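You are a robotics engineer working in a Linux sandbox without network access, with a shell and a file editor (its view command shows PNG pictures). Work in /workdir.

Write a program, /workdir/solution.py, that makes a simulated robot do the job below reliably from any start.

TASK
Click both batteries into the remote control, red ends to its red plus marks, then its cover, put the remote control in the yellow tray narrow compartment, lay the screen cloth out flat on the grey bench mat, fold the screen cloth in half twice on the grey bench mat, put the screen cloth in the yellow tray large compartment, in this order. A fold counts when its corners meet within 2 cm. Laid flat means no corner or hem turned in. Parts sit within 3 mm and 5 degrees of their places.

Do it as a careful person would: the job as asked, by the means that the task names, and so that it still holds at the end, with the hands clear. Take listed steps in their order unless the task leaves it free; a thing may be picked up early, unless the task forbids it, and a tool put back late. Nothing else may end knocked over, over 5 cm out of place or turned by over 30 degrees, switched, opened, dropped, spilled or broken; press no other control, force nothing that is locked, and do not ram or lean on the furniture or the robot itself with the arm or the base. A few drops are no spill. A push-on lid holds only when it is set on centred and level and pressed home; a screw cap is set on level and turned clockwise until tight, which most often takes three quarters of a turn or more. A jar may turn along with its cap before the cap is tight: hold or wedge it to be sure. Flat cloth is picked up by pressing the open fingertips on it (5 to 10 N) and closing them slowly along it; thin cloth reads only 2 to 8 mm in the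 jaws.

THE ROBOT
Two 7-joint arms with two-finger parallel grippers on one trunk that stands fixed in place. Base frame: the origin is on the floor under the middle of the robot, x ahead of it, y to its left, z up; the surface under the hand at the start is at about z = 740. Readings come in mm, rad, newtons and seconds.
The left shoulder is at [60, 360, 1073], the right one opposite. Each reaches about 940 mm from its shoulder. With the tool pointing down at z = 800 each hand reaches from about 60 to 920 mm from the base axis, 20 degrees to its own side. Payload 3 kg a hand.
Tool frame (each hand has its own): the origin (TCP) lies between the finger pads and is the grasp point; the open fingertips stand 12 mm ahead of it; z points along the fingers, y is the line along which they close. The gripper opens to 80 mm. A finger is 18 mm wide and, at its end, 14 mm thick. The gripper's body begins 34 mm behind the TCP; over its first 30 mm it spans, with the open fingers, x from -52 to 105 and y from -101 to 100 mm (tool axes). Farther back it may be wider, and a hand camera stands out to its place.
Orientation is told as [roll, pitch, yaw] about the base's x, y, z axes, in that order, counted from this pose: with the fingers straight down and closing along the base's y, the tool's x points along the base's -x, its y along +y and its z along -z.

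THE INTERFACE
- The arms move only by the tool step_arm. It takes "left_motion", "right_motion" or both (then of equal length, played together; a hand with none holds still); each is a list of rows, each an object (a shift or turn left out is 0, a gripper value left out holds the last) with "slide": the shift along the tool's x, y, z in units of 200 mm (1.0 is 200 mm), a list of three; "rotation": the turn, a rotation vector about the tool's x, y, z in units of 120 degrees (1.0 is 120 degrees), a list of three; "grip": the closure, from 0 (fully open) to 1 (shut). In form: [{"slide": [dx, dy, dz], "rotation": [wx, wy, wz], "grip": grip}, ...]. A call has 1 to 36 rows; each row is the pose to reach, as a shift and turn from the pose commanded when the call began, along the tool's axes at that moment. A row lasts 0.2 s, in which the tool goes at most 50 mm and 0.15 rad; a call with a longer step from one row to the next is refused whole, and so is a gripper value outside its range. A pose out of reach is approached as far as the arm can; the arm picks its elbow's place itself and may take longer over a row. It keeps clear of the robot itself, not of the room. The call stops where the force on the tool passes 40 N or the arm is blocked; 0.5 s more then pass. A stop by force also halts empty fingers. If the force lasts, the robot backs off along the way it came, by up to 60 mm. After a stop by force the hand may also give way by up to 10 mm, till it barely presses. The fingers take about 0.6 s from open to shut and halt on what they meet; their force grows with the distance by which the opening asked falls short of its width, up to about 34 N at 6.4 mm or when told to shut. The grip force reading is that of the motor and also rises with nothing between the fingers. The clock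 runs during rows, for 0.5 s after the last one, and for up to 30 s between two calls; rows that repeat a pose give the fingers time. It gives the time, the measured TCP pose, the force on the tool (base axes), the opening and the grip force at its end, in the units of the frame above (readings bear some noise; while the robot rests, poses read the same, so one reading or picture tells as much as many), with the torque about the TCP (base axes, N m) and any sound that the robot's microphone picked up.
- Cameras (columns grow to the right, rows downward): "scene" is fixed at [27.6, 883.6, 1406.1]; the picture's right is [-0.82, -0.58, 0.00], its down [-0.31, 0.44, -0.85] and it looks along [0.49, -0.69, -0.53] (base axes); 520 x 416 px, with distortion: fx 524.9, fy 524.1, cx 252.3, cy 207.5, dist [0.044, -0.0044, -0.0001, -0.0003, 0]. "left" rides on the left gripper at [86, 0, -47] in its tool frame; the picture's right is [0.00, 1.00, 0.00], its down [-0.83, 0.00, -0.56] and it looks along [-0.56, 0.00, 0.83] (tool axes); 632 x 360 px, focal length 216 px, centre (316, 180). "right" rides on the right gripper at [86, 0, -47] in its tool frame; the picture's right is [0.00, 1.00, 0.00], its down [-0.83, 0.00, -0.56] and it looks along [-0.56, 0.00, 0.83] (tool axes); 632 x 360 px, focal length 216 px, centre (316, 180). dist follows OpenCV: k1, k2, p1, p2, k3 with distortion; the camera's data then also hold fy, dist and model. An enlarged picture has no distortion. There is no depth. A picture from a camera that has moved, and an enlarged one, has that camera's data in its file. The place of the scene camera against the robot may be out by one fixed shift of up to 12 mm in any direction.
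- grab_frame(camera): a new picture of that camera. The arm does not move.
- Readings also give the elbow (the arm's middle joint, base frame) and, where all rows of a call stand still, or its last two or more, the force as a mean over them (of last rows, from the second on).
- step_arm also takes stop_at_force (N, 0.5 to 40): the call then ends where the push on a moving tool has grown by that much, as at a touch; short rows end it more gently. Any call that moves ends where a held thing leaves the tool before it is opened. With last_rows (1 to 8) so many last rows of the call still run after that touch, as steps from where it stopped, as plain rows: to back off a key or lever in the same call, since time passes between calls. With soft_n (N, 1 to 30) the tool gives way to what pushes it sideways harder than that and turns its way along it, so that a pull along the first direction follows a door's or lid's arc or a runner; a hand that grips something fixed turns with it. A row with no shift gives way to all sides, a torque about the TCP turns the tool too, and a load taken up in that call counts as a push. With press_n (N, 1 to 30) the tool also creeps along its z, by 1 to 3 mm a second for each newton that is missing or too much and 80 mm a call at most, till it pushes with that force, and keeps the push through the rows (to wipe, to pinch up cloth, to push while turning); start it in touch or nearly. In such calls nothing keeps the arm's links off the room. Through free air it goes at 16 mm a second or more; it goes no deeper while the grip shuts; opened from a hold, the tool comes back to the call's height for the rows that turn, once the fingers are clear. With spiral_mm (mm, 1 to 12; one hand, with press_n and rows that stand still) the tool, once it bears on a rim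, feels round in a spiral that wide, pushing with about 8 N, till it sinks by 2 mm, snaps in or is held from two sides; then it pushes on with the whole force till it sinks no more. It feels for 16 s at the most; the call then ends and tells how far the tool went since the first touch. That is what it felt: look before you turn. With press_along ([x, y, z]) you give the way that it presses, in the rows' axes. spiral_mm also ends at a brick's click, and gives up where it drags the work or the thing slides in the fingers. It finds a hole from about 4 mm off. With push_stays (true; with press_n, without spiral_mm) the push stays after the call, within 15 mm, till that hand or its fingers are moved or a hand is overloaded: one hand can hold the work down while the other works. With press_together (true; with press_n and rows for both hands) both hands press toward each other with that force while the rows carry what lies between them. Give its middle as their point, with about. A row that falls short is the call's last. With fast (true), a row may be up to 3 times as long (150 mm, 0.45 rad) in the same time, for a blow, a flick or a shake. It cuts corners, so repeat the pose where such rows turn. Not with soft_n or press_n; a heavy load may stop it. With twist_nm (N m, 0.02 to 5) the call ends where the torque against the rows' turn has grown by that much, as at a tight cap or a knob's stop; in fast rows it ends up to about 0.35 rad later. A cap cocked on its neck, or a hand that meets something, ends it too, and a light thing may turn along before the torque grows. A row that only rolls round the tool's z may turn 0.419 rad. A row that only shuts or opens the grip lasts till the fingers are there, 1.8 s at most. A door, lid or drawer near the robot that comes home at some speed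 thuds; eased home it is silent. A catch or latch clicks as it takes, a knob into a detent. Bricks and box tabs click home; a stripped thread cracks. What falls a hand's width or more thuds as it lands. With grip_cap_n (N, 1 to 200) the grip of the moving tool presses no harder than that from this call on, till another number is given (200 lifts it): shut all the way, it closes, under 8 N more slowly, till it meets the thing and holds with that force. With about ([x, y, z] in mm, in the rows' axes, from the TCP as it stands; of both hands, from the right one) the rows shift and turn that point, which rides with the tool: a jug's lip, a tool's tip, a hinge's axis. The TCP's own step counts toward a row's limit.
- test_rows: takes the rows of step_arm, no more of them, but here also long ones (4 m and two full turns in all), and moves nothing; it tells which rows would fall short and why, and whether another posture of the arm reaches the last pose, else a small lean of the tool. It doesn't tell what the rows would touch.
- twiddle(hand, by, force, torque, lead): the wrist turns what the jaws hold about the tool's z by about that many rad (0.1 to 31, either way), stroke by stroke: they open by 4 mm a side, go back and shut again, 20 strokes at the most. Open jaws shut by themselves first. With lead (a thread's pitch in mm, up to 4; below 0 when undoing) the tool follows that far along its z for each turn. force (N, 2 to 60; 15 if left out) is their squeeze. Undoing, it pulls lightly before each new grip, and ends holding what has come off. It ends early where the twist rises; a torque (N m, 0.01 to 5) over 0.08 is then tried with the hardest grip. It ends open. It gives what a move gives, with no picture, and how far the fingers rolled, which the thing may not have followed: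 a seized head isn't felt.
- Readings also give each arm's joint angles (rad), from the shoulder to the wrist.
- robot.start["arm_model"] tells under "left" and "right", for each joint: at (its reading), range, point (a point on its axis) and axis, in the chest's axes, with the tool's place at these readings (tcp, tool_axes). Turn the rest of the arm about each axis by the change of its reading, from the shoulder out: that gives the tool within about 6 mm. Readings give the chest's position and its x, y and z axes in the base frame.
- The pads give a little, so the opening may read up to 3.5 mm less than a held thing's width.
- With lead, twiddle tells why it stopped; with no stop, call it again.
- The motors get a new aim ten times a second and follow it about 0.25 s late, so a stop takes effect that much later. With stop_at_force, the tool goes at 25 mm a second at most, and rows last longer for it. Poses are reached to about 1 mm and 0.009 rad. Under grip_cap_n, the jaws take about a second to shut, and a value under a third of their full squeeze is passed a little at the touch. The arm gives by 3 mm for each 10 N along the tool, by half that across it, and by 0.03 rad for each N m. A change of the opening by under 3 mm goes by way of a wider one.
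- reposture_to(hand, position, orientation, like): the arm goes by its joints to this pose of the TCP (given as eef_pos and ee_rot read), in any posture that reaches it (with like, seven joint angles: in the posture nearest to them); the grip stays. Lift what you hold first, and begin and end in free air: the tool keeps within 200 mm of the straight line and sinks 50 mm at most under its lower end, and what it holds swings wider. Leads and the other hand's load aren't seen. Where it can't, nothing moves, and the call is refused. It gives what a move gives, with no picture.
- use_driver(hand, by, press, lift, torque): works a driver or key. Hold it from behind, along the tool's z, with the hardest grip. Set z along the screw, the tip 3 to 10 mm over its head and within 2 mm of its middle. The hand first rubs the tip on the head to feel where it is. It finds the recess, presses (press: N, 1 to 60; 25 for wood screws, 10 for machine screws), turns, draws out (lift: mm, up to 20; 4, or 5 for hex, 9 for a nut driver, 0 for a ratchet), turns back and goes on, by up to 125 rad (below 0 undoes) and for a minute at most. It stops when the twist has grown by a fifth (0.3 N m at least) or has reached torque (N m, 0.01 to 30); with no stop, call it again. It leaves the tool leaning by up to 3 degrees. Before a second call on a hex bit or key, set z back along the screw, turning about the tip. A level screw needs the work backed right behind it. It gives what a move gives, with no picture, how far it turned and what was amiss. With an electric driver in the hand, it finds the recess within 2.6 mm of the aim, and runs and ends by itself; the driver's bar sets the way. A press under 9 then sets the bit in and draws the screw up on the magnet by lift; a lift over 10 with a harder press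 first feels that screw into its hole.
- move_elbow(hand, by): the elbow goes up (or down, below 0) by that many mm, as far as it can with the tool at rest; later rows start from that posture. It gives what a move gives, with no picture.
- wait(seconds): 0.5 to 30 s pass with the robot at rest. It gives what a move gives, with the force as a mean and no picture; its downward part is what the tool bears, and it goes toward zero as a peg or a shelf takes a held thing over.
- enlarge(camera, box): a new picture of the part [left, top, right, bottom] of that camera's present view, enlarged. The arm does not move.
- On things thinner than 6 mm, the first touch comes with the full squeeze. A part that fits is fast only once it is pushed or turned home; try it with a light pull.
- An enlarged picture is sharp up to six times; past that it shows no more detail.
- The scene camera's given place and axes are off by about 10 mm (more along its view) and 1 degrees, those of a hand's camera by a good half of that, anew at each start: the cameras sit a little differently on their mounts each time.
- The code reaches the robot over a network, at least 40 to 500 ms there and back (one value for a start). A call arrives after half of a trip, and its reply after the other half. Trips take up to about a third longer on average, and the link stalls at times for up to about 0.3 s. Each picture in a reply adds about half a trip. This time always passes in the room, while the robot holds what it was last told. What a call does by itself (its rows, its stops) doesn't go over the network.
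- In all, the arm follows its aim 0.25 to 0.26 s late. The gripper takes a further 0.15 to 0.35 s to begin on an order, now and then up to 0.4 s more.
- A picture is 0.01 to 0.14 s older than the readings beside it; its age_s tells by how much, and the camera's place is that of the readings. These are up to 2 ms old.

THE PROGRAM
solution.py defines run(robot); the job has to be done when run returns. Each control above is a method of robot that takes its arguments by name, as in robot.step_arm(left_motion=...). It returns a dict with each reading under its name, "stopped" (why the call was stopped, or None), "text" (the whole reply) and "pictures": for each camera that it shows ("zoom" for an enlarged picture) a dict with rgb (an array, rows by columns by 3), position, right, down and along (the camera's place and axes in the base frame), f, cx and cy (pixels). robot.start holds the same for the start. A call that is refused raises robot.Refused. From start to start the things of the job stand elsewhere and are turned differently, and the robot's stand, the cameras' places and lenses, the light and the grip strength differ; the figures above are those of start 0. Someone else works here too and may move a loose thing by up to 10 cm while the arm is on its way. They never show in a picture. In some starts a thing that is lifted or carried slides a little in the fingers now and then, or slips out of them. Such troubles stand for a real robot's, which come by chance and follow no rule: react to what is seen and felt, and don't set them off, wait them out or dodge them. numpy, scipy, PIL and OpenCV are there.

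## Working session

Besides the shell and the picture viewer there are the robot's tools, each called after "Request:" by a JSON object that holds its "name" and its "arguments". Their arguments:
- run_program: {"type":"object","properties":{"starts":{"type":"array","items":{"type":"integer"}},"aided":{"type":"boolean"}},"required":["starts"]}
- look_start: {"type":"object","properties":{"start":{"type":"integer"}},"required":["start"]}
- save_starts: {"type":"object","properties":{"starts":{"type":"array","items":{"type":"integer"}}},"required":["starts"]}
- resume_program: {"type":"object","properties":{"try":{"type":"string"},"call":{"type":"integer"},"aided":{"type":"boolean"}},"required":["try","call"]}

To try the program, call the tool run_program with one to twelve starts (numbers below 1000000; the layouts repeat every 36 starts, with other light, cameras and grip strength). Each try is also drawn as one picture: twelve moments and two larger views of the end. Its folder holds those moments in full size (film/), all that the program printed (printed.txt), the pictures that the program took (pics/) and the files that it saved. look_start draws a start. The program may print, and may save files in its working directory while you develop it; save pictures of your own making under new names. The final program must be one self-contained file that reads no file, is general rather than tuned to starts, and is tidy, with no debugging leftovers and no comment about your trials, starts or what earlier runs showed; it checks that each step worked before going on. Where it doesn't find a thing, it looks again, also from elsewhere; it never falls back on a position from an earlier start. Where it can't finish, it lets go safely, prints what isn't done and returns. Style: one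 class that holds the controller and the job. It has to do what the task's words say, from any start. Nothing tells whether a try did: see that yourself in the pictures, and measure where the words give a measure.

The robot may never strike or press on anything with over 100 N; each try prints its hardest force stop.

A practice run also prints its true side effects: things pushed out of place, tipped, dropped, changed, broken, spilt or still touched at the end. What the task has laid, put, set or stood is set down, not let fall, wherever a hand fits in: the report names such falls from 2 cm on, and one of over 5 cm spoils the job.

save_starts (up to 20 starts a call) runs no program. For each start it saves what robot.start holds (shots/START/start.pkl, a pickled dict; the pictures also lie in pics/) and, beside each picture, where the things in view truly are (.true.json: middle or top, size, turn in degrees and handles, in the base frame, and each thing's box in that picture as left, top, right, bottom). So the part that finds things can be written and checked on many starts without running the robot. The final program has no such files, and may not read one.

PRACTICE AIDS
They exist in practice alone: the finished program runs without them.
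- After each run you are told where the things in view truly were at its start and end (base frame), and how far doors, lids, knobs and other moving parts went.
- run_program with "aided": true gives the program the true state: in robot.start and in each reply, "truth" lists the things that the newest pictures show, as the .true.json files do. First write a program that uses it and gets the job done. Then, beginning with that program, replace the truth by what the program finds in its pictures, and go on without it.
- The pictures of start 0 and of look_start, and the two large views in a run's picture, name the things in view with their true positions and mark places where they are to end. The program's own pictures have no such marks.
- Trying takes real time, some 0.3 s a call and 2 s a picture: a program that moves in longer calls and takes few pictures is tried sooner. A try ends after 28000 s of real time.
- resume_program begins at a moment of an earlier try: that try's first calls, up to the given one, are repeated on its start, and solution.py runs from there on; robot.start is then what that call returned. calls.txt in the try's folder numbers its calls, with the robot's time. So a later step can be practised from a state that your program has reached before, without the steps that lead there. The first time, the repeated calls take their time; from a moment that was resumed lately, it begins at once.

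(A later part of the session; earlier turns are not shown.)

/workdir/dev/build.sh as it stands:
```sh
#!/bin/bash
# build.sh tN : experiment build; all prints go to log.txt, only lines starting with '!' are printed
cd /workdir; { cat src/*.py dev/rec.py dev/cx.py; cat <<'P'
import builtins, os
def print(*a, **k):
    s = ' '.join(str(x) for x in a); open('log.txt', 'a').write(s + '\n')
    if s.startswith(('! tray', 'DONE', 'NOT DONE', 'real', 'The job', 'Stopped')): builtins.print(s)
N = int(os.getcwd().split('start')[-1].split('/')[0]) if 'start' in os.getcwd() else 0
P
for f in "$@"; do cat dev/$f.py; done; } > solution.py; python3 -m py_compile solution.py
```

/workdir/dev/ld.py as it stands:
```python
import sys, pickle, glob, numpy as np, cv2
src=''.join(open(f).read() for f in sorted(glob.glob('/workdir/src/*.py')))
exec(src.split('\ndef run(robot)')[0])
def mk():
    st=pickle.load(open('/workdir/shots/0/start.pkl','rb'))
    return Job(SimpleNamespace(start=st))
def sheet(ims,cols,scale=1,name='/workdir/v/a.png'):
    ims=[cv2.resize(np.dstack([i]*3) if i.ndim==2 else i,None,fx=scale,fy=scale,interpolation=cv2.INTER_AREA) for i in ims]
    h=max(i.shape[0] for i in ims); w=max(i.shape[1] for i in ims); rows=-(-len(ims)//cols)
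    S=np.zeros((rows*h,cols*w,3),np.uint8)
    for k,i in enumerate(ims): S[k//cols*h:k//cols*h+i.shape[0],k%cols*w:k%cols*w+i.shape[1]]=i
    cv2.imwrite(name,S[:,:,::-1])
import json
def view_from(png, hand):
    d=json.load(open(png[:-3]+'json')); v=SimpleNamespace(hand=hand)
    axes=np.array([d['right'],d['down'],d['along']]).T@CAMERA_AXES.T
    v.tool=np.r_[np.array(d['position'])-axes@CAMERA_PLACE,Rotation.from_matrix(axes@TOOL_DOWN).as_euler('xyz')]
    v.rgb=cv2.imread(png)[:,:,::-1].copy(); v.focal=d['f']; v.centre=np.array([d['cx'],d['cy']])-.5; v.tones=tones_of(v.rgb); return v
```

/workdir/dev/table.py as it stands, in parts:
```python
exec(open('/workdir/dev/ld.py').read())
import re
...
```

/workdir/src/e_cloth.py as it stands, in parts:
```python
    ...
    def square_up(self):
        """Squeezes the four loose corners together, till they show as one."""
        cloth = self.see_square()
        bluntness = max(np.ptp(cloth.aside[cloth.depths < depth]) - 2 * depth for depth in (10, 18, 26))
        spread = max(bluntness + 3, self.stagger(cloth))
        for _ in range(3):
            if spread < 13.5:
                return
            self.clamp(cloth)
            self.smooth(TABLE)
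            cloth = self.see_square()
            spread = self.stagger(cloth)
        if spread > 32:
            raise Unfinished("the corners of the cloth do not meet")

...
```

```bash
cd /workdir; sed -i -E "s/along.max\(\) - [0-9]+, across.min\(\)\], yaw\), yaw, \([0-9]+, 38\), [0-9.]+/along.max() - 24, across.min()], yaw), yaw, (14, 38), 0.04/; s/if spread > 32:/if spread > 35:/" src/e_cloth.py; grep -n "along.max() - 24" src/e_cloth.py; dev/build.sh tr full
```

```text
224:        return 3 + self.bare_margin(cloth.view, turn([along.max() - 24, across.min()], yaw), yaw, (14, 38), 0.04)
```

Request:
{"name": "run_program", "arguments": {"starts": [6627,6666,6703,6743,6784,6821,6859,6900,6939,6978,7016,7054], "aided": true}}

```text
start 6627: the program ran to its end; ended at 866 s after 383 calls; force stops 1, the hardest at 40 N; side effects: none; picture: runs/073_start6627/film.png
truly, at the start (base frame, mm): remote control middle [483.0, -230.0, 761.0], turned -173.0 degrees; battery middle [416.0, -173.0, 755.0], turned -173.0 degrees; battery middle [412.0, -137.0, 755.0], turned 7.0 degrees; battery cover middle [523.0, -142.0, 757.0], turned -179.0 degrees; yellow tray narrow compartment top [622.0, 398.0, 744.0], turned -90.0 degrees; screen cloth middle [527.0, 87.0, 753.0], its own corners [[438.0, -42.0, 741.0], [642.0, 8.0, 741.0], [612.0, 203.0, 744.0], [399.0, 156.0, 742.0]], 43% lying open; grey bench mat top [480.0, 111.0, 740.0], turned 0.0 degrees; yellow tray large compartment top [468.0, 398.0, 744.0], turned -90.0 degrees; remote board middle [478.0, -188.0, 745.0], turned 97.0 degrees; red loom middle [570.0, -436.0, 743.0]; yellow tray middle [513.0, 398.0, 752.0], turned -90.0 degrees; yellow loom middle [670.0, -436.0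, 743.0]; red plug middle [547.0, -518.0, 745.0], turned -85.0 degrees; red plug middle [593.0, -518.0, 745.0], turned -95.0 degrees; yellow plug middle [647.0, -518.0, 745.0], turned -76.0 degrees
truly, at the end (base frame, mm): remote control middle [620.0, 397.0, 757.0], turned 90.0 degrees; battery cover middle [619.0, 347.0, 762.0], turned 89.0 degrees; yellow tray narrow compartment top [620.0, 397.0, 744.0], turned -90.0 degrees; screen cloth middle [464.0, 401.0, 757.0], its own corners [[539.0, 330.0, 745.0], [529.0, 343.0, 751.0], [543.0, 359.0, 745.0], [529.0, 325.0, 749.0]], 23% lying open; grey bench mat top [480.0, 111.0, 740.0], turned 0.0 degrees; yellow tray large compartment top [467.0, 396.0, 744.0], turned -90.0 degrees; pilot bulb middle [550.0, 610.0, 765.0], turned -90.0 degrees; red plug middle [547.0, -518.0, 745.0], turned -85.0 degrees; control knob middle [595.0, 610.0, 756.0], turned -40.0 degrees; control knob middle [597.0, 655.0, 756.0], turned -125.0 degrees; control knob middle [595.0, 700.0, 756.0], turned -70.0 degrees; red plug middle [593.0, -518.0, 745.0], turned -95.0 degrees; smoothing capacitor middle [647.0, 685.0, 778.0], turned -90.0 degrees; fuse cap middle [647.0, 620.0, 761.0], turned -90.0 degrees; fittings board middle [625.0, 655.0, 750.0], turned -90.0 degrees; yellow tray middle [511.0, 396.0, 752.0], turned -90.0 degrees
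The job is done.

start 6666: the program ran to its end; ended at 181 s after 120 calls; force stops 0; side effects: none; picture: runs/073_start6666/film.png
truly, at the start (base frame, mm): remote control middle [396.0, -265.0, 761.0], turned 91.0 degrees; battery middle [460.0, -205.0, 755.0], turned 91.0 degrees; battery middle [496.0, -204.0, 755.0], turned -89.0 degrees; battery cover middle [478.0, -315.0, 757.0], turned 85.0 degrees; yellow tray narrow compartment top [565.0, 399.0, 744.0], turned -105.0 degrees; screen cloth middle [483.0, 176.0, 753.0], its own corners [[363.0, 74.0, 741.0], [574.0, 70.0, 741.0], [595.0, 266.0, 743.0], [377.0, 276.0, 742.0]], 43% lying open; grey bench mat top [480.0, 160.0, 740.0], turned 0.0 degrees; yellow tray large compartment top [417.0, 439.0, 744.0], turned -105.0 degrees; remote board middle [438.0, -265.0, 745.0], turned 1.0 degrees; red loom middle [570.0, -386.0, 743.0]; red plug middle [547.0, -468.0, 745.0], turned -85.0 degrees; red plug middle [593.0, -468.0, 745.0], turned -95.0 degrees; yellow loom middle [670.0, -386.0, 743.0]; yellow plug middle [647.0, -468.0, 745.0], turned -76.0 degrees; yellow plug middle [693.0, -468.0, 745.0], turned -109.0 degrees; yellow tray middle [460.0, 428.0, 752.0], turned -105.0 degrees
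truly, at the end (base frame, mm): remote control middle [397.0, -267.0, 761.0], turned 91.0 degrees; battery middle [389.0, -318.0, 764.0], turned 91.0 degrees; battery middle [407.0, -317.0, 764.0], turned 90.0 degrees; battery cover middle [479.0, -315.0, 757.0], turned 84.0 degrees; yellow tray narrow compartment top [565.0, 399.0, 744.0], turned -105.0 degrees; screen cloth middle [483.0, 176.0, 753.0], its own corners [[363.0, 74.0, 741.0], [574.0, 70.0, 741.0], [595.0, 266.0, 743.0], [377.0, 276.0, 742.0]], 43% lying open; grey bench mat top [480.0, 160.0, 740.0], turned 0.0 degrees; yellow tray large compartment top [417.0, 439.0, 744.0], turned -105.0 degrees; pilot bulb middle [550.0, 660.0, 765.0], turned -90.0 degrees; yellow tray middle [460.0, 428.0, 752.0], turned -105.0 degrees; cartridge fuse middle [550.0, 750.0, 764.0], turned -90.0 degrees; control knob middle [595.0, 660.0, 756.0], turned -40.0 degrees; red plug middle [547.0, -468.0, 745.0], turned -85.0 degrees; control knob middle [597.0, 705.0, 756.0], turned -125.0 degrees; control knob middle [595.0, 750.0, 756.0], turned -70.0 degrees; red plug middle [593.0, -468.0, 745.0], turned -95.0 degrees
Stopped: the cover is not to be found. Not done: clicking on the cover; putting the remote control in the tray; laying out and folding the cloth; putting the cloth in the tray; leaving the board at its place.

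start 6703: the program ran to its end; ended at 785 s after 324 calls; force stops 0; side effects: none; picture: runs/073_start6703/film.png
truly, at the start (base frame, mm): remote control middle [591.0, -170.0, 761.0], turned -130.0 degrees; battery middle [503.0, -175.0, 755.0], turned -130.0 degrees; battery middle [475.0, -152.0, 755.0], turned 50.0 degrees; battery cover middle [560.0, -79.0, 757.0], turned -136.0 degrees; yellow tray narrow compartment top [719.0, 390.0, 744.0], turned -90.0 degrees; screen cloth middle [534.0, 93.0, 753.0], its own corners [[439.0, -32.0, 741.0], [646.0, 8.0, 741.0], [624.0, 205.0, 744.0], [409.0, 168.0, 742.0]], 42% lying open; grey bench mat top [530.0, 60.0, 740.0], turned 0.0 degrees; yellow tray large compartment top [566.0, 391.0, 744.0], turned -90.0 degrees; remote board middle [559.0, -143.0, 745.0], turned 140.0 degrees; red loom middle [620.0, -486.0, 743.0]; yellow loom middle [720.0, -486.0, 743.0]; red plug middle [597.0, -568.0, 745.0], turned -85.0 degrees; red plug middle [643.0, -568.0, 745.0], turned -95.0 degrees; yellow tray middle [610.0, 391.0, 752.0], turned -90.0 degrees
truly, at the end (base frame, mm): remote control middle [720.0, 391.0, 757.0], turned 90.0 degrees; screen cloth middle [564.0, 392.0, 755.0], its own corners [[637.0, 324.0, 745.0], [641.0, 328.0, 750.0], [641.0, 330.0, 748.0], [639.0, 320.0, 746.0]], 23% lying open; red plug middle [597.0, -568.0, 745.0], turned -85.0 degrees; red plug middle [643.0, -568.0, 745.0], turned -95.0 degrees; red loom middle [620.0, -486.0, 743.0]; smoothing capacitor middle [697.0, 635.0, 778.0], turned -90.0 degrees; fittings board middle [675.0, 605.0, 750.0], turned -90.0 degrees; fuse cap middle [697.0, 570.0, 761.0], turned -90.0 degrees; yellow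 plug middle [697.0, -568.0, 745.0], turned -76.0 degrees; yellow tray middle [611.0, 391.0, 752.0], turned -90.0 degrees; screening can middle [750.0, 605.0, 778.0], turned -90.0 degrees; screening can middle [750.0, 557.0, 778.0], turned -90.0 degrees; yellow loom middle [720.0, -486.0, 743.0]; yellow plug middle [743.0, -568.0, 745.0], turned -109.0 degrees
The job is done.

start 6743: the program ran to its end; ended at 544 s after 282 calls; force stops 1, the hardest at 40 N; side effects: none; picture: runs/073_start6743/film.png
truly, at the start (base frame, mm): remote control middle [374.0, -143.0, 761.0], turned -8.0 degrees; battery middle [425.0, -215.0, 755.0], turned -8.0 degrees; battery middle [420.0, -250.0, 755.0], turned 172.0 degrees; battery cover middle [313.0, -217.0, 757.0], turned -14.0 degrees; yellow tray narrow compartment top [600.0, 436.0, 744.0], turned -86.0 degrees; screen cloth middle [495.0, 66.0, 753.0], its own corners [[377.0, -38.0, 741.0], [588.0, -39.0, 741.0], [605.0, 158.0, 744.0], [387.0, 164.0, 742.0]], 43% lying open; grey bench mat top [480.0, 111.0, 740.0], turned 0.0 degrees; yellow tray large compartment top [447.0, 425.0, 744.0], turned -86.0 degrees; red loom middle [570.0, -436.0, 743.0]; yellow loom middle [670.0, -436.0, 743.0]; red plug middle [593.0, -518.0, 745.0], turned -95.0 degrees; yellow plug middle [647.0, -518.0, 745.0], turned -76.0 degrees; red plug middle [547.0, -518.0, 745.0], turned -85.0 degrees; yellow plug middle [693.0, -518.0, 745.0], turned -109.0 degrees; yellow tray middle [491.0, 428.0, 752.0], turned -86.0 degrees; remote board middle [368.0, -184.0, 745.0], turned -98.0 degrees
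truly, at the end (base frame, mm): remote control middle [602.0, 435.0, 757.0], turned 94.0 degrees; battery cover middle [606.0, 385.0, 762.0], turned 94.0 degrees; screen cloth middle [449.0, 425.0, 754.0], its own corners [[527.0, 358.0, 745.0], [527.0, 359.0, 764.0], [520.0, 364.0, 747.0], [509.0, 367.0, 746.0]], 24% lying open; grey bench mat top [480.0, 111.0, 740.0], turned 0.0 degrees; yellow tray large compartment top [448.0, 425.0, 744.0], turned -86.0 degrees; pilot bulb middle [550.0, 610.0, 765.0], turned -90.0 degrees; red plug middle [547.0, -518.0, 745.0], turned -85.0 degrees; yellow tray middle [492.0, 428.0, 752.0], turned -86.0 degrees; red plug middle [593.0, -518.0, 745.0], turned -95.0 degrees; fittings board middle [625.0, 655.0, 750.0], turned -90.0 degrees; red loom middle [570.0, -436.0, 743.0]; yellow plug middle [647.0, -518.0, 745.0], turned -76.0 degrees; screening can middle [700.0, 655.0, 778.0], turned -90.0 degrees; screening can middle [700.0, 703.0, 778.0], turned -90.0 degrees; yellow plug middle [693.0, -518.0, 745.0], turned -109.0 degrees; yellow loom middle [670.0, -436.0, 743.0]
The job is done.

start 6784: the program ran to its end; ended at 544 s after 321 calls; force stops 1, the hardest at 40 N; side effects: none; picture: runs/073_start6784/film.png
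truly, at the start (base frame, mm): remote control middle [453.0, -298.0, 761.0], turned -89.0 degrees; battery middle [389.0, -359.0, 755.0], turned -89.0 degrees; battery middle [353.0, -360.0, 755.0], turned 91.0 degrees; battery cover middle [370.0, -249.0, 757.0], turned -95.0 degrees; yellow tray narrow compartment top [642.0, 380.0, 744.0], turned -102.0 degrees; screen cloth middle [537.0, 122.0, 753.0], its own corners [[411.0, 29.0, 741.0], [620.0, 9.0, 741.0], [655.0, 204.0, 743.0], [439.0, 229.0, 742.0]], 43% lying open; grey bench mat top [480.0, 111.0, 740.0], turned 0.0 degrees; yellow tray large compartment top [492.0, 413.0, 744.0], turned -102.0 degrees; red loom middle [570.0, -436.0, 743.0]; yellow loom middle [670.0, -436.0, 743.0]; red plug middle [547.0, -518.0, 745.0], turned -85.0 degrees; red plug middle [593.0, -518.0, 745.0], turned -95.0 degrees; yellow plug middle [647.0, -518.0, 745.0], turned -76.0 degrees; remote board middle [411.0, -299.0, 745.0], turned -179.0 degrees; yellow plug middle [693.0, -518.0, 745.0], turned -109.0 degrees
truly, at the end (base frame, mm): remote control middle [643.0, 381.0, 757.0], turned 78.0 degrees; battery cover middle [632.0, 332.0, 762.0], turned 78.0 degrees; yellow tray narrow compartment top [642.0, 380.0, 744.0], turned -102.0 degrees; screen cloth middle [486.0, 413.0, 756.0], its own corners [[536.0, 316.0, 745.0], [537.0, 326.0, 754.0], [536.0, 327.0, 752.0], [536.0, 328.0, 750.0]], 23% lying open; grey bench mat top [480.0, 111.0, 740.0], turned 0.0 degrees; yellow tray large compartment top [492.0, 413.0, 744.0], turned -102.0 degrees; pilot bulb middle [550.0, 610.0, 765.0], turned -90.0 degrees; red plug middle [547.0, -518.0, 745.0], turned -85.0 degrees; control knob middle [595.0, 610.0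, 756.0], turned -40.0 degrees; control knob middle [597.0, 655.0, 756.0], turned -125.0 degrees; control knob middle [595.0, 700.0, 756.0], turned -70.0 degrees; red plug middle [593.0, -518.0, 745.0], turned -95.0 degrees; smoothing capacitor middle [647.0, 685.0, 778.0], turned -90.0 degrees; fuse cap middle [647.0, 620.0, 761.0], turned -90.0 degrees; fittings board middle [625.0, 655.0, 750.0], turned -90.0 degrees; red loom middle [570.0, -436.0, 743.0]
The job is done.

start 6821: the program ran to its end; ended at 237 s after 133 calls; force stops 0; side effects: none; picture: runs/073_start6821/film.png
truly, at the start (base frame, mm): remote control middle [503.0, -124.0, 761.0], turned 12.0 degrees; battery middle [576.0, -175.0, 755.0], turned 12.0 degrees; battery middle [583.0, -210.0, 755.0], turned -168.0 degrees; battery cover middle [471.0, -214.0, 757.0], turned 6.0 degrees; yellow tray narrow compartment top [573.0, 455.0, 744.0], turned -108.0 degrees; screen cloth middle [520.0, 158.0, 753.0], its own corners [[434.0, 27.0, 741.0], [637.0, 82.0, 741.0], [602.0, 276.0, 744.0], [390.0, 224.0, 742.0]], 43% lying open; grey bench mat top [480.0, 210.0, 740.0], turned 0.0 degrees; yellow tray large compartment top [427.0, 501.0, 744.0], turned -108.0 degrees; red loom middle [570.0, -336.0, 743.0]; yellow loom middle [670.0, -336.0, 743.0]; red plug middle [593.0, -418.0, 745.0], turned -95.0 degrees; yellow plug middle [647.0, -418.0, 745.0], turned -76.0 degrees; red plug middle [547.0, -418.0, 745.0], turned -85.0 degrees; yellow plug middle [693.0, -418.0, 745.0], turned -109.0 degrees; remote board middle [512.0, -165.0, 745.0], turned -78.0 degrees; yellow tray middle [469.0, 488.0, 752.0], turned -108.0 degrees
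truly, at the end (base frame, mm): remote control middle [493.0, -153.0, 761.0], turned 12.0 degrees; battery middle [442.0, -155.0, 764.0], turned 12.0 degrees; battery middle [451.0, -124.0, 755.0], turned 12.0 degrees; battery cover middle [471.0, -214.0, 757.0], turned 6.0 degrees; yellow tray narrow compartment top [573.0, 455.0, 744.0], turned -108.0 degrees; screen cloth middle [520.0, 158.0, 753.0], its own corners [[434.0, 27.0, 741.0], [637.0, 82.0, 741.0], [602.0, 276.0, 744.0], [390.0, 224.0, 742.0]], 43% lying open; grey bench mat top [480.0, 210.0, 740.0], turned 0.0 degrees; yellow tray large compartment top [427.0, 501.0, 744.0], turned -108.0 degrees; yellow tray middle [469.0, 488.0, 752.0], turned -108.0 degrees; pilot bulb middle [550.0, 710.0, 765.0], turned -90.0 degrees; control knob middle [595.0, 710.0, 756.0], turned -40.0 degrees; cartridge fuse middle [550.0, 800.0, 764.0], turned -90.0 degrees; red plug middle [547.0, -418.0, 745.0], turned -85.0 degrees; control knob middle [597.0, 755.0, 756.0], turned -125.0 degrees; fuse cap middle [647.0, 720.0, 761.0], turned -90.0 degrees; red plug middle [593.0, -418.0, 745.0], turned -95.0 degrees
Stopped: the battery is not to be found. Not done: clicking in the batteries; clicking on the cover; putting the remote control in the tray; laying out and folding the cloth; putting the cloth in the tray; leaving the board at its place.

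start 6859: the program ran to its end; ended at 532 s after 268 calls; force stops 1, the hardest at 40 N; side effects: none; picture: runs/073_start6859/film.png
truly, at the start (base frame, mm): remote control middle [487.0, -283.0, 761.0], turned 162.0 degrees; battery middle [451.0, -203.0, 755.0], turned 162.0 degrees; battery middle [462.0, -169.0, 755.0], turned -18.0 degrees; battery cover middle [560.0, -221.0, 757.0], turned 156.0 degrees; yellow tray narrow compartment top [640.0, 424.0, 744.0], turned -73.0 degrees; screen cloth middle [456.0, 85.0, 753.0], its own corners [[388.0, -57.0, 741.0], [583.0, 24.0, 741.0], [522.0, 212.0, 743.0], [319.0, 133.0, 742.0]], 43% lying open; grey bench mat top [480.0, 111.0, 740.0], turned 0.0 degrees; yellow tray large compartment top [493.0, 378.0, 744.0], turned -73.0 degrees; red loom middle [570.0, -436.0, 743.0]; red plug middle [547.0, -518.0, 745.0], turned -85.0 degrees; yellow loom middle [670.0, -436.0, 743.0]; remote board middle [500.0, -243.0, 745.0], turned 72.0 degrees; red plug middle [593.0, -518.0, 745.0], turned -95.0 degrees; yellow plug middle [647.0, -518.0, 745.0], turned -76.0 degrees; yellow plug middle [693.0, -518.0, 745.0], turned -109.0 degrees; yellow tray middle [536.0, 391.0, 752.0], turned -73.0 degrees
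truly, at the end (base frame, mm): remote control middle [641.0, 425.0, 757.0], turned 107.0 degrees; battery cover middle [656.0, 377.0, 762.0], turned 107.0 degrees; screen cloth middle [492.0, 388.0, 755.0], its own corners [[584.0, 334.0, 747.0], [575.0, 339.0, 751.0], [574.0, 338.0, 750.0], [586.0, 340.0, 745.0]], 24% lying open; yellow tray large compartment top [493.0, 378.0, 744.0], turned -73.0 degrees; pilot bulb middle [550.0, 610.0, 765.0], turned -90.0 degrees; red plug middle [547.0, -518.0, 745.0], turned -85.0 degrees; control knob middle [595.0, 610.0, 756.0], turned -40.0 degrees; red plug middle [593.0, -518.0, 745.0], turned -95.0 degrees; fuse cap middle [647.0, 620.0, 761.0], turned -90.0 degrees; fittings board middle [625.0, 655.0, 750.0], turned -90.0 degrees; red loom middle [570.0, -436.0, 743.0]; yellow tray middle [536.0, 391.0, 752.0], turned -73.0 degrees; yellow plug middle [647.0, -518.0, 745.0], turned -76.0 degrees; screening can middle [700.0, 607.0, 778.0], turned -90.0 degrees; screening can middle [700.0, 655.0, 778.0], turned -90.0 degrees; yellow plug middle [693.0, -518.0, 745.0], turned -109.0 degrees
The job is done.

start 6900: the program ran to its end; ended at 472 s after 257 calls; force stops 0; side effects: none; picture: runs/073_start6900/film.png
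truly, at the start (base frame, mm): remote control middle [476.0, -255.0, 761.0], turned -164.0 degrees; battery middle [400.0, -210.0, 755.0], turned -164.0 degrees; battery middle [390.0, -175.0, 755.0], turned 16.0 degrees; battery cover middle [501.0, -162.0, 757.0], turned -170.0 degrees; yellow tray narrow compartment top [651.0, 422.0, 744.0], turned -82.0 degrees; screen cloth middle [471.0, 96.0, 753.0], its own corners [[372.0, -26.0, 741.0], [580.0, 7.0, 741.0], [565.0, 205.0, 743.0], [349.0, 175.0, 742.0]], 43% lying open; grey bench mat top [480.0, 111.0, 740.0], turned 0.0 degrees; yellow tray large compartment top [499.0, 400.0, 744.0], turned -82.0 degrees; remote board middle [464.0, -215.0, 745.0], turned 106.0 degrees; red loom middle [570.0, -436.0, 743.0]; yellow loom middle [670.0, -436.0, 743.0]; red plug middle [547.0, -518.0, 745.0], turned -85.0 degrees; red plug middle [593.0, -518.0, 745.0], turned -95.0 degrees; yellow plug middle [647.0, -518.0, 745.0], turned -76.0 degrees; yellow plug middle [693.0, -518.0, 745.0], turned -109.0 degrees
truly, at the end (base frame, mm): remote control middle [653.0, 424.0, 757.0], turned 98.0 degrees; battery cover middle [660.0, 375.0, 762.0], turned 98.0 degrees; yellow tray narrow compartment top [652.0, 422.0, 744.0], turned -82.0 degrees; screen cloth middle [504.0, 399.0, 756.0], its own corners [[571.0, 330.0, 748.0], [588.0, 341.0, 752.0], [587.0, 345.0, 750.0], [587.0, 344.0, 748.0]], 23% lying open; grey bench mat top [480.0, 111.0, 740.0], turned 0.0 degrees; yellow tray large compartment top [500.0, 400.0, 744.0], turned -82.0 degrees; pilot bulb middle [550.0, 610.0, 765.0], turned -90.0 degrees; red plug middle [547.0, -518.0, 745.0], turned -85.0 degrees; control knob middle [595.0, 610.0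, 756.0], turned -40.0 degrees; control knob middle [597.0, 655.0, 756.0], turned -125.0 degrees; red plug middle [593.0, -518.0, 745.0], turned -95.0 degrees; smoothing capacitor middle [647.0, 685.0, 778.0], turned -90.0 degrees; fuse cap middle [647.0, 620.0, 761.0], turned -90.0 degrees; fittings board middle [625.0, 655.0, 750.0], turned -90.0 degrees; red loom middle [570.0, -436.0, 743.0]; yellow tray middle [544.0, 406.0, 752.0], turned -82.0 degrees
The job is done.

start 6939: the program ran to its end; ended at 683 s after 358 calls; force stops 0; side effects: none; picture: runs/073_start6939/film.png
truly, at the start (base frame, mm): remote control middle [380.0, -349.0, 761.0], turned 174.0 degrees; battery middle [327.0, -279.0, 755.0], turned 174.0 degrees; battery middle [331.0, -243.0, 755.0], turned -6.0 degrees; battery cover middle [439.0, -273.0, 757.0], turned 168.0 degrees; yellow tray narrow compartment top [678.0, 380.0, 744.0], turned -88.0 degrees; screen cloth middle [538.0, 107.0, 753.0], its own corners [[428.0, -6.0, 741.0], [638.0, 8.0, 741.0], [641.0, 206.0, 744.0], [423.0, 196.0, 742.0]], 42% lying open; grey bench mat top [480.0, 111.0, 740.0], turned 0.0 degrees; yellow tray large compartment top [524.0, 375.0, 744.0], turned -88.0 degrees; remote board middle [384.0, -308.0, 745.0], turned 84.0 degrees; red loom middle [570.0, -436.0, 743.0]; yellow tray middle [569.0, 376.0, 752.0], turned -88.0 degrees; red plug middle [547.0, -518.0, 745.0], turned -85.0 degrees; red plug middle [593.0, -518.0, 745.0], turned -95.0 degrees; yellow loom middle [670.0, -436.0, 743.0]; yellow plug middle [647.0, -518.0, 745.0], turned -76.0 degrees; yellow plug middle [693.0, -518.0, 745.0], turned -109.0 degrees
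truly, at the end (base frame, mm): remote control middle [678.0, 382.0, 757.0], turned 92.0 degrees; battery cover middle [680.0, 332.0, 762.0], turned 92.0 degrees; yellow tray narrow compartment top [678.0, 380.0, 744.0], turned -88.0 degrees; screen cloth middle [528.0, 389.0, 759.0], its own corners [[523.0, 271.0, 745.0], [592.0, 306.0, 745.0], [589.0, 310.0, 745.0], [576.0, 323.0, 745.0]], 24% lying open; grey bench mat top [480.0, 111.0, 740.0], turned 0.0 degrees; yellow tray large compartment top [524.0, 375.0, 744.0], turned -88.0 degrees; pilot bulb middle [550.0, 610.0, 765.0], turned -90.0 degrees; red plug middle [547.0, -518.0, 745.0], turned -85.0 degrees; control knob middle [595.0, 610.0, 756.0], turned -40.0 degrees; control knob middle [597.0, 655.0, 756.0], turned -125.0 degrees; control knob middle [595.0, 700.0, 756.0], turned -70.0 degrees; red plug middle [593.0, -518.0, 745.0], turned -95.0 degrees; smoothing capacitor middle [647.0, 685.0, 778.0], turned -90.0 degrees; fuse cap middle [647.0, 620.0, 761.0], turned -90.0 degrees; fittings board middle [625.0, 655.0, 750.0], turned -90.0 degrees; red loom middle [570.0, -436.0, 743.0]
Stopped: the tray is not to be found. Not done: putting the cloth in the tray; leaving the board at its place.

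start 6978: the program ran to its end; ended at 866 s after 418 calls; force stops 0; side effects: none; picture: runs/073_start6978/film.png
truly, at the start (base frame, mm): remote control middle [476.0, -199.0, 761.0], turned 73.0 degrees; battery middle [555.0, -160.0, 755.0], turned 73.0 degrees; battery middle [589.0, -170.0, 755.0], turned -107.0 degrees; battery cover middle [540.0, -270.0, 757.0], turned 67.0 degrees; yellow tray narrow compartment top [655.0, 330.0, 744.0], turned -100.0 degrees; screen cloth middle [530.0, 100.0, 753.0], its own corners [[457.0, -39.0, 741.0], [654.0, 36.0, 741.0], [599.0, 226.0, 744.0], [394.0, 153.0, 742.0]], 43% lying open; grey bench mat top [480.0, 111.0, 740.0], turned 0.0 degrees; yellow tray large compartment top [504.0, 356.0, 744.0], turned -100.0 degrees; remote board middle [516.0, -211.0, 745.0], turned -17.0 degrees; yellow tray middle [548.0, 348.0, 752.0], turned -100.0 degrees; red loom middle [570.0, -436.0, 743.0]; yellow loom middle [670.0, -436.0, 743.0]; red plug middle [547.0, -518.0, 745.0], turned -85.0 degrees; red plug middle [593.0, -518.0, 745.0], turned -95.0 degrees; yellow plug middle [647.0, -518.0, 745.0], turned -76.0 degrees
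truly, at the end (base frame, mm): remote control middle [656.0, 331.0, 757.0], turned 80.0 degrees; battery cover middle [647.0, 281.0, 762.0], turned 80.0 degrees; screen cloth middle [509.0, 365.0, 756.0], its own corners [[466.0, 257.0, 745.0], [551.0, 266.0, 748.0], [560.0, 264.0, 748.0], [555.0, 304.0, 745.0]], 30% lying open; pilot bulb middle [550.0, 610.0, 765.0], turned -90.0 degrees; red plug middle [547.0, -518.0, 745.0], turned -85.0 degrees; control knob middle [595.0, 610.0, 756.0], turned -40.0 degrees; control knob middle [597.0, 655.0, 756.0], turned -125.0 degrees; control knob middle [595.0, 700.0, 756.0], turned -70.0 degrees; red plug middle [593.0, -518.0, 745.0], turned -95.0 degrees; smoothing capacitor middle [647.0, 685.0, 778.0], turned -90.0 degrees; fuse cap middle [647.0, 620.0, 761.0], turned -90.0 degrees; fittings board middle [625.0, 655.0, 750.0], turned -90.0 degrees; red loom middle [570.0, -436.0, 743.0]; yellow plug middle [647.0, -518.0, 745.0], turned -76.0 degrees; screening can middle [700.0, 607.0, 778.0], turned -90.0 degrees; screening can middle [700.0, 655.0, 778.0], turned -90.0 degrees
The job is done.

start 7016: the program ran to its end; ended at 548 s after 266 calls; force stops 0; side effects: none; picture: runs/073_start7016/film.png
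truly, at the start (base frame, mm): remote control middle [479.0, -205.0, 761.0], turned 154.0 degrees; battery middle [454.0, -121.0, 755.0], turned 154.0 degrees; battery middle [470.0, -88.0, 755.0], turned -26.0 degrees; battery cover middle [560.0, -154.0, 757.0], turned 148.0 degrees; yellow tray narrow compartment top [563.0, 417.0, 744.0], turned -84.0 degrees; screen cloth middle [544.0, 92.0, 753.0], its own corners [[469.0, -46.0, 741.0], [667.0, 26.0, 741.0], [615.0, 217.0, 744.0], [409.0, 147.0, 742.0]], 43% lying open; grey bench mat top [480.0, 111.0, 740.0], turned 0.0 degrees; yellow tray large compartment top [411.0, 401.0, 744.0], turned -84.0 degrees; remote board middle [498.0, -167.0, 745.0], turned 64.0 degrees; red loom middle [570.0, -436.0, 743.0]; yellow loom middle [670.0, -436.0, 743.0]; red plug middle [593.0, -518.0, 745.0], turned -95.0 degrees; yellow plug middle [647.0, -518.0, 745.0], turned -76.0 degrees; red plug middle [547.0, -518.0, 745.0], turned -85.0 degrees; yellow plug middle [693.0, -518.0, 745.0], turned -109.0 degrees; yellow tray middle [455.0, 406.0, 752.0], turned -84.0 degrees
truly, at the end (base frame, mm): remote control middle [563.0, 418.0, 757.0], turned 96.0 degrees; battery cover middle [569.0, 368.0, 762.0], turned 96.0 degrees; screen cloth middle [406.0, 409.0, 752.0], its own corners [[480.0, 339.0, 745.0], [496.0, 352.0, 752.0], [494.0, 355.0, 749.0], [495.0, 357.0, 747.0]], 26% lying open; yellow tray large compartment top [411.0, 401.0, 744.0], turned -84.0 degrees; red plug middle [547.0, -518.0, 745.0], turned -85.0 degrees; control knob middle [595.0, 610.0, 756.0], turned -40.0 degrees; yellow tray middle [455.0, 406.0, 752.0], turned -84.0 degrees; red plug middle [593.0, -518.0, 745.0], turned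 -95.0 degrees; smoothing capacitor middle [647.0, 685.0, 778.0], turned -90.0 degrees; fuse cap middle [647.0, 620.0, 761.0], turned -90.0 degrees; fittings board middle [625.0, 655.0, 750.0], turned -90.0 degrees; red loom middle [570.0, -436.0, 743.0]; yellow plug middle [647.0, -518.0, 745.0], turned -76.0 degrees; screening can middle [700.0, 607.0, 778.0], turned -90.0 degrees; screening can middle [700.0, 655.0, 778.0], turned -90.0 degrees; screening can middle [700.0, 703.0, 778.0], turned -90.0 degrees
The job is done.

start 7054: the program ran to its end; ended at 689 s after 339 calls; force stops 1, the hardest at 40 N; side effects: none; picture: runs/073_start7054/film.png
truly, at the start (base frame, mm): remote control middle [482.0, -149.0, 761.0], turned -95.0 degrees; battery middle [413.0, -203.0, 755.0], turned -95.0 degrees; battery middle [377.0, -200.0, 755.0], turned 85.0 degrees; battery cover middle [404.0, -92.0, 757.0], turned -101.0 degrees; yellow tray narrow compartment top [651.0, 341.0, 744.0], turned -104.0 degrees; screen cloth middle [485.0, 124.0, 753.0], its own corners [[393.0, -3.0, 741.0], [598.0, 42.0, 741.0], [573.0, 238.0, 744.0], [358.0, 196.0, 742.0]], 43% lying open; grey bench mat top [480.0, 111.0, 740.0], turned 0.0 degrees; yellow tray large compartment top [502.0, 378.0, 744.0], turned -104.0 degrees; remote board middle [440.0, -145.0, 745.0], turned 175.0 degrees; yellow tray middle [545.0, 368.0, 752.0], turned -104.0 degrees; red loom middle [570.0, -436.0, 743.0]; red plug middle [547.0, -518.0, 745.0], turned -85.0 degrees; yellow loom middle [670.0, -436.0, 743.0]
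truly, at the end (base frame, mm): remote control middle [651.0, 342.0, 757.0], turned 76.0 degrees; screen cloth middle [503.0, 389.0, 751.0], its own corners [[554.0, 289.0, 747.0], [557.0, 309.0, 752.0], [557.0, 298.0, 750.0], [558.0, 298.0, 747.0]], 25% lying open; red plug middle [547.0, -518.0, 745.0], turned -85.0 degrees; control knob middle [595.0, 610.0, 756.0], turned -40.0 degrees; red plug middle [593.0, -518.0, 745.0], turned -95.0 degrees; fuse cap middle [647.0, 620.0, 761.0], turned -90.0 degrees; fittings board middle [625.0, 655.0, 750.0], turned -90.0 degrees; red loom middle [570.0, -436.0, 743.0]; yellow plug middle [647.0, -518.0, 745.0], turned -76.0 degrees; screening can middle [700.0, 607.0, 778.0], turned -90.0 degrees; screening can middle [700.0, 655.0, 778.0], turned -90.0 degrees; yellow tray middle [545.0, 368.0, 752.0], turned -104.0 degrees; yellow plug middle [693.0, -518.0, 745.0], turned -109.0 degrees; yellow loom middle [670.0, -436.0, 743.0]
The job is done.
```

```bash
cd /workdir; python3 dev/table.py 073; for n in 6627 6939 6978; do echo == $n; sed -n '/first_fold/,$p' runs/073_start$n/log.txt | cut -c1-150; done; for n in 6666 6821; do echo == $n; cat runs/073_start$n/log.txt | cut -c1-170; ls runs/073_start$n/pics | grep png | tail -12 | tr '\n' ' '; done
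```

```text
6627  ex -1 Q[r-20 l+32 b(-14+16) g57] m[r-19 l+32 b(-13+14) g57] m[r-19 l+28 b(-11 +1) g49] m[r-16 l+24 b( -4 -7) g42] t[r-15 l+18 b( -3-10) g37]
6703  ex  7 Q[r-15 l+20 b( -7+14) g37] m[r-14 l +7 b( -6 +5) g21] m[r-12 l +6 b( -4 +4) g18] m[r -9 l +6 b( -1 +4) g14] t[r -3 l +7 b( +5 -1) g10]
6743  ex 12 Q[r -7 l+15 b( -9+13) g25] m[r +5 l +2 b(-23 +4) g23] t[r +5 l +3 b(-19 -5) g27]
6784  ex  9 Q[r -9 l+16 b( -7+14) g29] m[r -6 l +0 b( -8+12) g15] t[r -4 l +3 b(-10 +7) g14]
6859  ex  3 Q[r-15 l+22 b( -7+12) g38] m[r-13 l+10 b( -7+13) g25] m[r-10 l -2 b( -4+14) g15] t[r-10 l -4 b( -2 +6) g12]
6900  ex 10 Q[r -8 l+14 b( -6+13) g27] m[r +1 l +8 b( +3+17) g17] t[r +3 l+10 b( +5+20) g21]
6939  ex  6 Q[r+10 l +6 b( -5+10) g16] t[r+23 l+36 b( +3+74) g78]
6978  ex  4 Q[r+16 l-14 b(+10-16) g32] t[r+39 l+28 b(+13+100) g101]
7016  ex 16 Q[r +1 l+11 b( -7+11) g19] m[r -2 l +2 b( -7 +4) g 8] t[r +2 l +9 b( +0+23) g23]
7054  ex  9 Q[r -8 l+16 b( -8+10) g33] m[r -7 l +9 b( -5 +5) g22] t[r -8 l +6 b( -6 +8) g21]
== 6627
#140 first_fold t266 r348
#140 lay_flat t266 r348
  is_flat False 0.400 0.43 
  is_flat True 0.942 1.0 
  shut 2.7/16 2.5/14 
#186 second_fold t380 r585
! strip (8 9) (8 -1) [318. 155.]
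  bare_margin 10.5 
  shut 3.4/33 2.9/14 
  overhang l -12 
  overhang r -28 
! strip (15 3) (13 6) [323. 154.]
  bare_margin 6.0 
  shut 1.7/33 3.0/33 
  overhang l -15 
  overhang r -19 
! strip (34 1) (15 8) [326. 153.]
  bare_margin 1.0 
  shut 7.6/24 2.8/11 
  overhang l -29 
  overhang r -23 
  bare_margin 19.5 
! q (17 -24) (3 -8) (-11 26) (-9 5) max 57 [173. 161.]
  shut 2.4/23 
  smooth mat (16 -23 0) (3 -9 4) (-12 27 0) (-7 4 1) 58/58 top 767 
  bare_margin 30.0 
! q (15 -24) (3 -9) (-11 28) (-7 5) max 58 [173. 162.]
  HARD 316 {'left_motion': 4, 'press_n': 5, 'grip_cap_n': 30} stopped in row 4 (left hand):  [[-0.5, 0.4, 1.0]] 
  shut 2.5/17 
  smooth mat (15 -14 2) (4 -13 7) (-12 27 0) (-7 1 3) 49/49 top 768 
  bare_margin 7.0 
! q (13 -15) (3 -14) (-10 28) (-6 1) max 49 [169. 161.]
  shut 2.6/24 
  smooth mat (10 -8 2) (6 -15 4) (-10 24 0) (-5 0 7) 42/42 top 768 
! q (9 -9) (4 -16) (-8 24) (-5 0) max 42 [167. 161.]
  shut 4.6/10 
#367 carry_cloth t817 r1514
  smooth tray (9 -4 0) (6 -14 4) (-8 20 0) (-7 -2 6) 37/37 top 782 
#382 restore_board t862 r1628
The job is done.
#382 withdraw t862 r1628
== 6939
#156 first_fold t251 r350
#156 lay_flat t251 r350
  is_flat False 0.400 0.42 
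  is_flat True 0.962 1.0 
  shut 2.8/12 2.8/12 
#202 second_fold t354 r572
! strip (5 8) (5 1) [319. 156.]
  bare_margin 9.5 
  shut 6.7/19 2.3/31 
  overhang l -37 
  overhang r -5 
! strip (7 1) (3 -1) [320. 154.]
  bare_margin 7.5 
  shut 2.1/15 2.6/15 
  overhang l -18 
  overhang r -7 
! strip (10 -1) (5 -1) [321. 155.]
  bare_margin 9.0 
  shut 8.2/20 2.5/16 
  overhang l -11 
  overhang r -6 
  bare_margin 0.0 
! q (-2 -8) (-7 2) (4 0) (6 6) max 16 [167. 152.]
  shut 4.9/21 
#321 carry_cloth t602 r1107
  smooth tray (-13 -55 0) (-10 19 0) (9 18 0) (14 18 0) 77/77 top 789 
  NOTE 336 left hand : row 8 (row 8: the arm is stretched; short by 12.0 mm and 0.07 rad)
  NOTE 338 left hand : row 9 (row 9: the arm is stretched; short by 28.0 mm and 0.035 rad)
  NOTE 340 left hand : row 1 (row 1: the arm is stretched; short by 38.0 mm and 0.07 rad)
  NOTE 342 left hand : row 7 (row 7: the arm is stretched; short by 4.0 mm and 0.0 rad)
  NOTE 344 left hand : row 5 (row 5: the arm is stretched; short by 32.0 mm and 0.035 rad)
  NOTE 346 left hand : row 12 (row 12: the arm is stretched; short by 16.0 mm and 0.017 rad)
  NOTE 350 left hand : row 1 (row 1: the arm is stretched; short by 42.0 mm and 0.035 rad)
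  NOTE 352 left hand : row 10 (row 10: the arm is stretched; short by 27.0 mm and 0.035 rad)
  NOTE 354 left hand : row 1 (row 1: the arm is stretched; short by 36.0 mm and 0.07 rad)
  NOTE 356 left hand : row 7 (row 7: the arm is stretched; short by 4.0 mm and 0.0 rad)
Stopped: the tray is not to be found. Not done: putting the cloth in the tray; leaving the board at its place.
#357 withdraw t678 r1215
== 6978
#211 first_fold t399 r551
#211 lay_flat t399 r551
  is_flat False 0.402 0.43 
  is_flat False 0.745 0.79 
  is_flat False 0.924 0.98 
  is_flat True 0.968 1.0 
  shut 2.8/8 2.9/11 
#305 second_fold t598 r900
! strip (8 6) (8 3) [321. 156.]
  bare_margin 9.0 
  shut 2.4/6 2.5/10 
  overhang l -15 
  overhang r -7 
! strip (10 0) (7 2) [323. 154.]
  bare_margin 13.0 
  shut 2.5/7 2.4/19 
  overhang l -10 
  overhang r -13 
  bare_margin 0.0 
! q (-13 15) (-3 -1) (10 -3) (5 -11) max 31 [167. 146.]
  shut 4.7/20 
#389 carry_cloth t801 r1371
  smooth tray (-26 -64 0) (-13 36 0) (23 17 3) (16 11 3) 101/101 top 789 
#405 restore_board t836 r1440
  see_board <[510, -229] -107> 0.20 room 17 
  push_board 73 18 
  see_board <[516, -212] -107> 0.20 room 8 
The job is done.
#417 withdraw t862 r1464
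== 6666
#28 fit_batteries t38 r59
  grasp r [ 496. -204.] 13.1 
  lower 0.5 
  press -0.2  snap
  grasp l [ 460. -204.] 12.7 
  carry FAILED 0.0 ['stopped in row 8 (left hand): the held thing left the tool; the commanded pose is now the measured one'] 
  carry FAILED 0.0 [] 
  grasp l [ 461. -209.] 12.8 
  lower 0.3 
  press -0.2  snap
#99 fit_cover t153 r213
Stopped: the cover is not to be found. Not done: clicking on the cover; putting the remote control in the tray; laying out and folding the cloth; putting the cloth in the
#119 withdraw t178 r248
102_left.png 111_zoom.png 121_zoom.png 123_zoom.png 125_zoom.png 128_zoom.png 131_zoom.png 133_zoom.png 135_zoom.png 137_zoom.png 140_zoom.png 143_zoom.png == 6821
#28 fit_batteries t42 r63
  grasp r [ 583. -210.] 13.0 
  lower 4.2 
  grasp r [ 575. -175.] 28.2 FAILED 
  free_up <[575, -175] 13>
  grasp r [ 574. -171.] 49.3 
  lower 1.0 
  grasp r [659. -33.] 13.3 
  lower 0.3 
  press -0.2  snap
  NOTE 105 right hand : row 3 (row 3: the arm is stretched; short by 13.0 mm and 0.087 rad)
  NOTE 108 right hand : row 14 (row 14: the arm is stretched; short by 15.0 mm and 0.017 rad)
  NOTE 111 left hand : row 13 (row 13: the arm is stretched; short by 12.0 mm and 0.017 rad)
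  NOTE 113 left hand : row 13 (row 13: the arm is stretched; short by 15.0 mm and 0.017 rad)
  NOTE 116 right hand : row 12 (row 12: the arm is stretched; short by 31.0 mm and 0.035 rad)
  NOTE 118 right hand : row 12 (row 12: the arm is stretched; short by 32.0 mm and 0.035 rad)
  NOTE 120 right hand : row 1 (row 1: the arm is stretched; short by 22.0 mm and 0.035 rad)
  NOTE 122 right hand : row 15 (row 15: the arm is stretched; short by 12.0 mm and 0.017 rad)
  NOTE 124 right hand : row 1 (row 1: the arm is stretched; short by 36.0 mm and 0.035 rad)
  NOTE 126 right hand : row 13 (row 13: the arm is stretched; short by 27.0 mm and 0.035 rad)
  NOTE 129 left hand : row 10 (row 10: the arm is stretched; short by 14.0 mm and 0.017 rad)
  NOTE 131 left hand : row 10 (row 10: the arm is stretched; short by 13.0 mm and 0.017 rad)
Stopped: the battery is not to be found. Not done: clicking in the batteries; clicking on the cover; putting the remote control in the tray; laying out and folding the cl
#132 withdraw t232 r308
094_zoom.png 096_zoom.png 104_right.png 113_zoom.png 122_zoom.png 125_zoom.png 132_zoom.png 138_zoom.png 144_zoom.png 149_zoom.png 154_zoom.png 160_zoom.png 
```

```bash
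cd /workdir; cat > /tmp/v.py <<'EOF'
exec(open('/workdir/dev/ld.py').read())
ims=[]
for a in sys.argv[2:]:
    n,p=a.split(':'); f=glob.glob(f'/workdir/runs/0??_start{n}/pics/{p}_*.png')[-1]; im=cv2.imread(f)[:,:,::-1].copy(); cv2.putText(im,a,(3,14),0,0.5,(255,255,0)); ims.append(im)
sheet(ims,3,float(sys.argv[1]))
EOF
ls runs/073_start6821/pics | grep png | tr '\n' ' '; python3 /tmp/v.py 0.8 6666:123 6666:125 6666:128 6821:104 6821:113 6821:122 6821:125 6821:132 6821:138
```

```text
000_left.png 000_right.png 000_scene.png 002_left.png 003_right.png 004_zoom.png 008_zoom.png 010_zoom.png 013_zoom.png 015_zoom.png 018_zoom.png 020_zoom.png 024_zoom.png 027_zoom.png 029_zoom.png 032_zoom.png 034_zoom.png 037_zoom.png 039_zoom.png 041_zoom.png 050_right.png 060_zoom.png 062_zoom.png 064_zoom.png 067_zoom.png 078_zoom.png 080_zoom.png 094_zoom.png 096_zoom.png 104_right.png 113_zoom.png 122_zoom.png 125_zoom.png 132_zoom.png 138_zoom.png 144_zoom.png 149_zoom.png 154_zoom.png 160_zoom.png 
```

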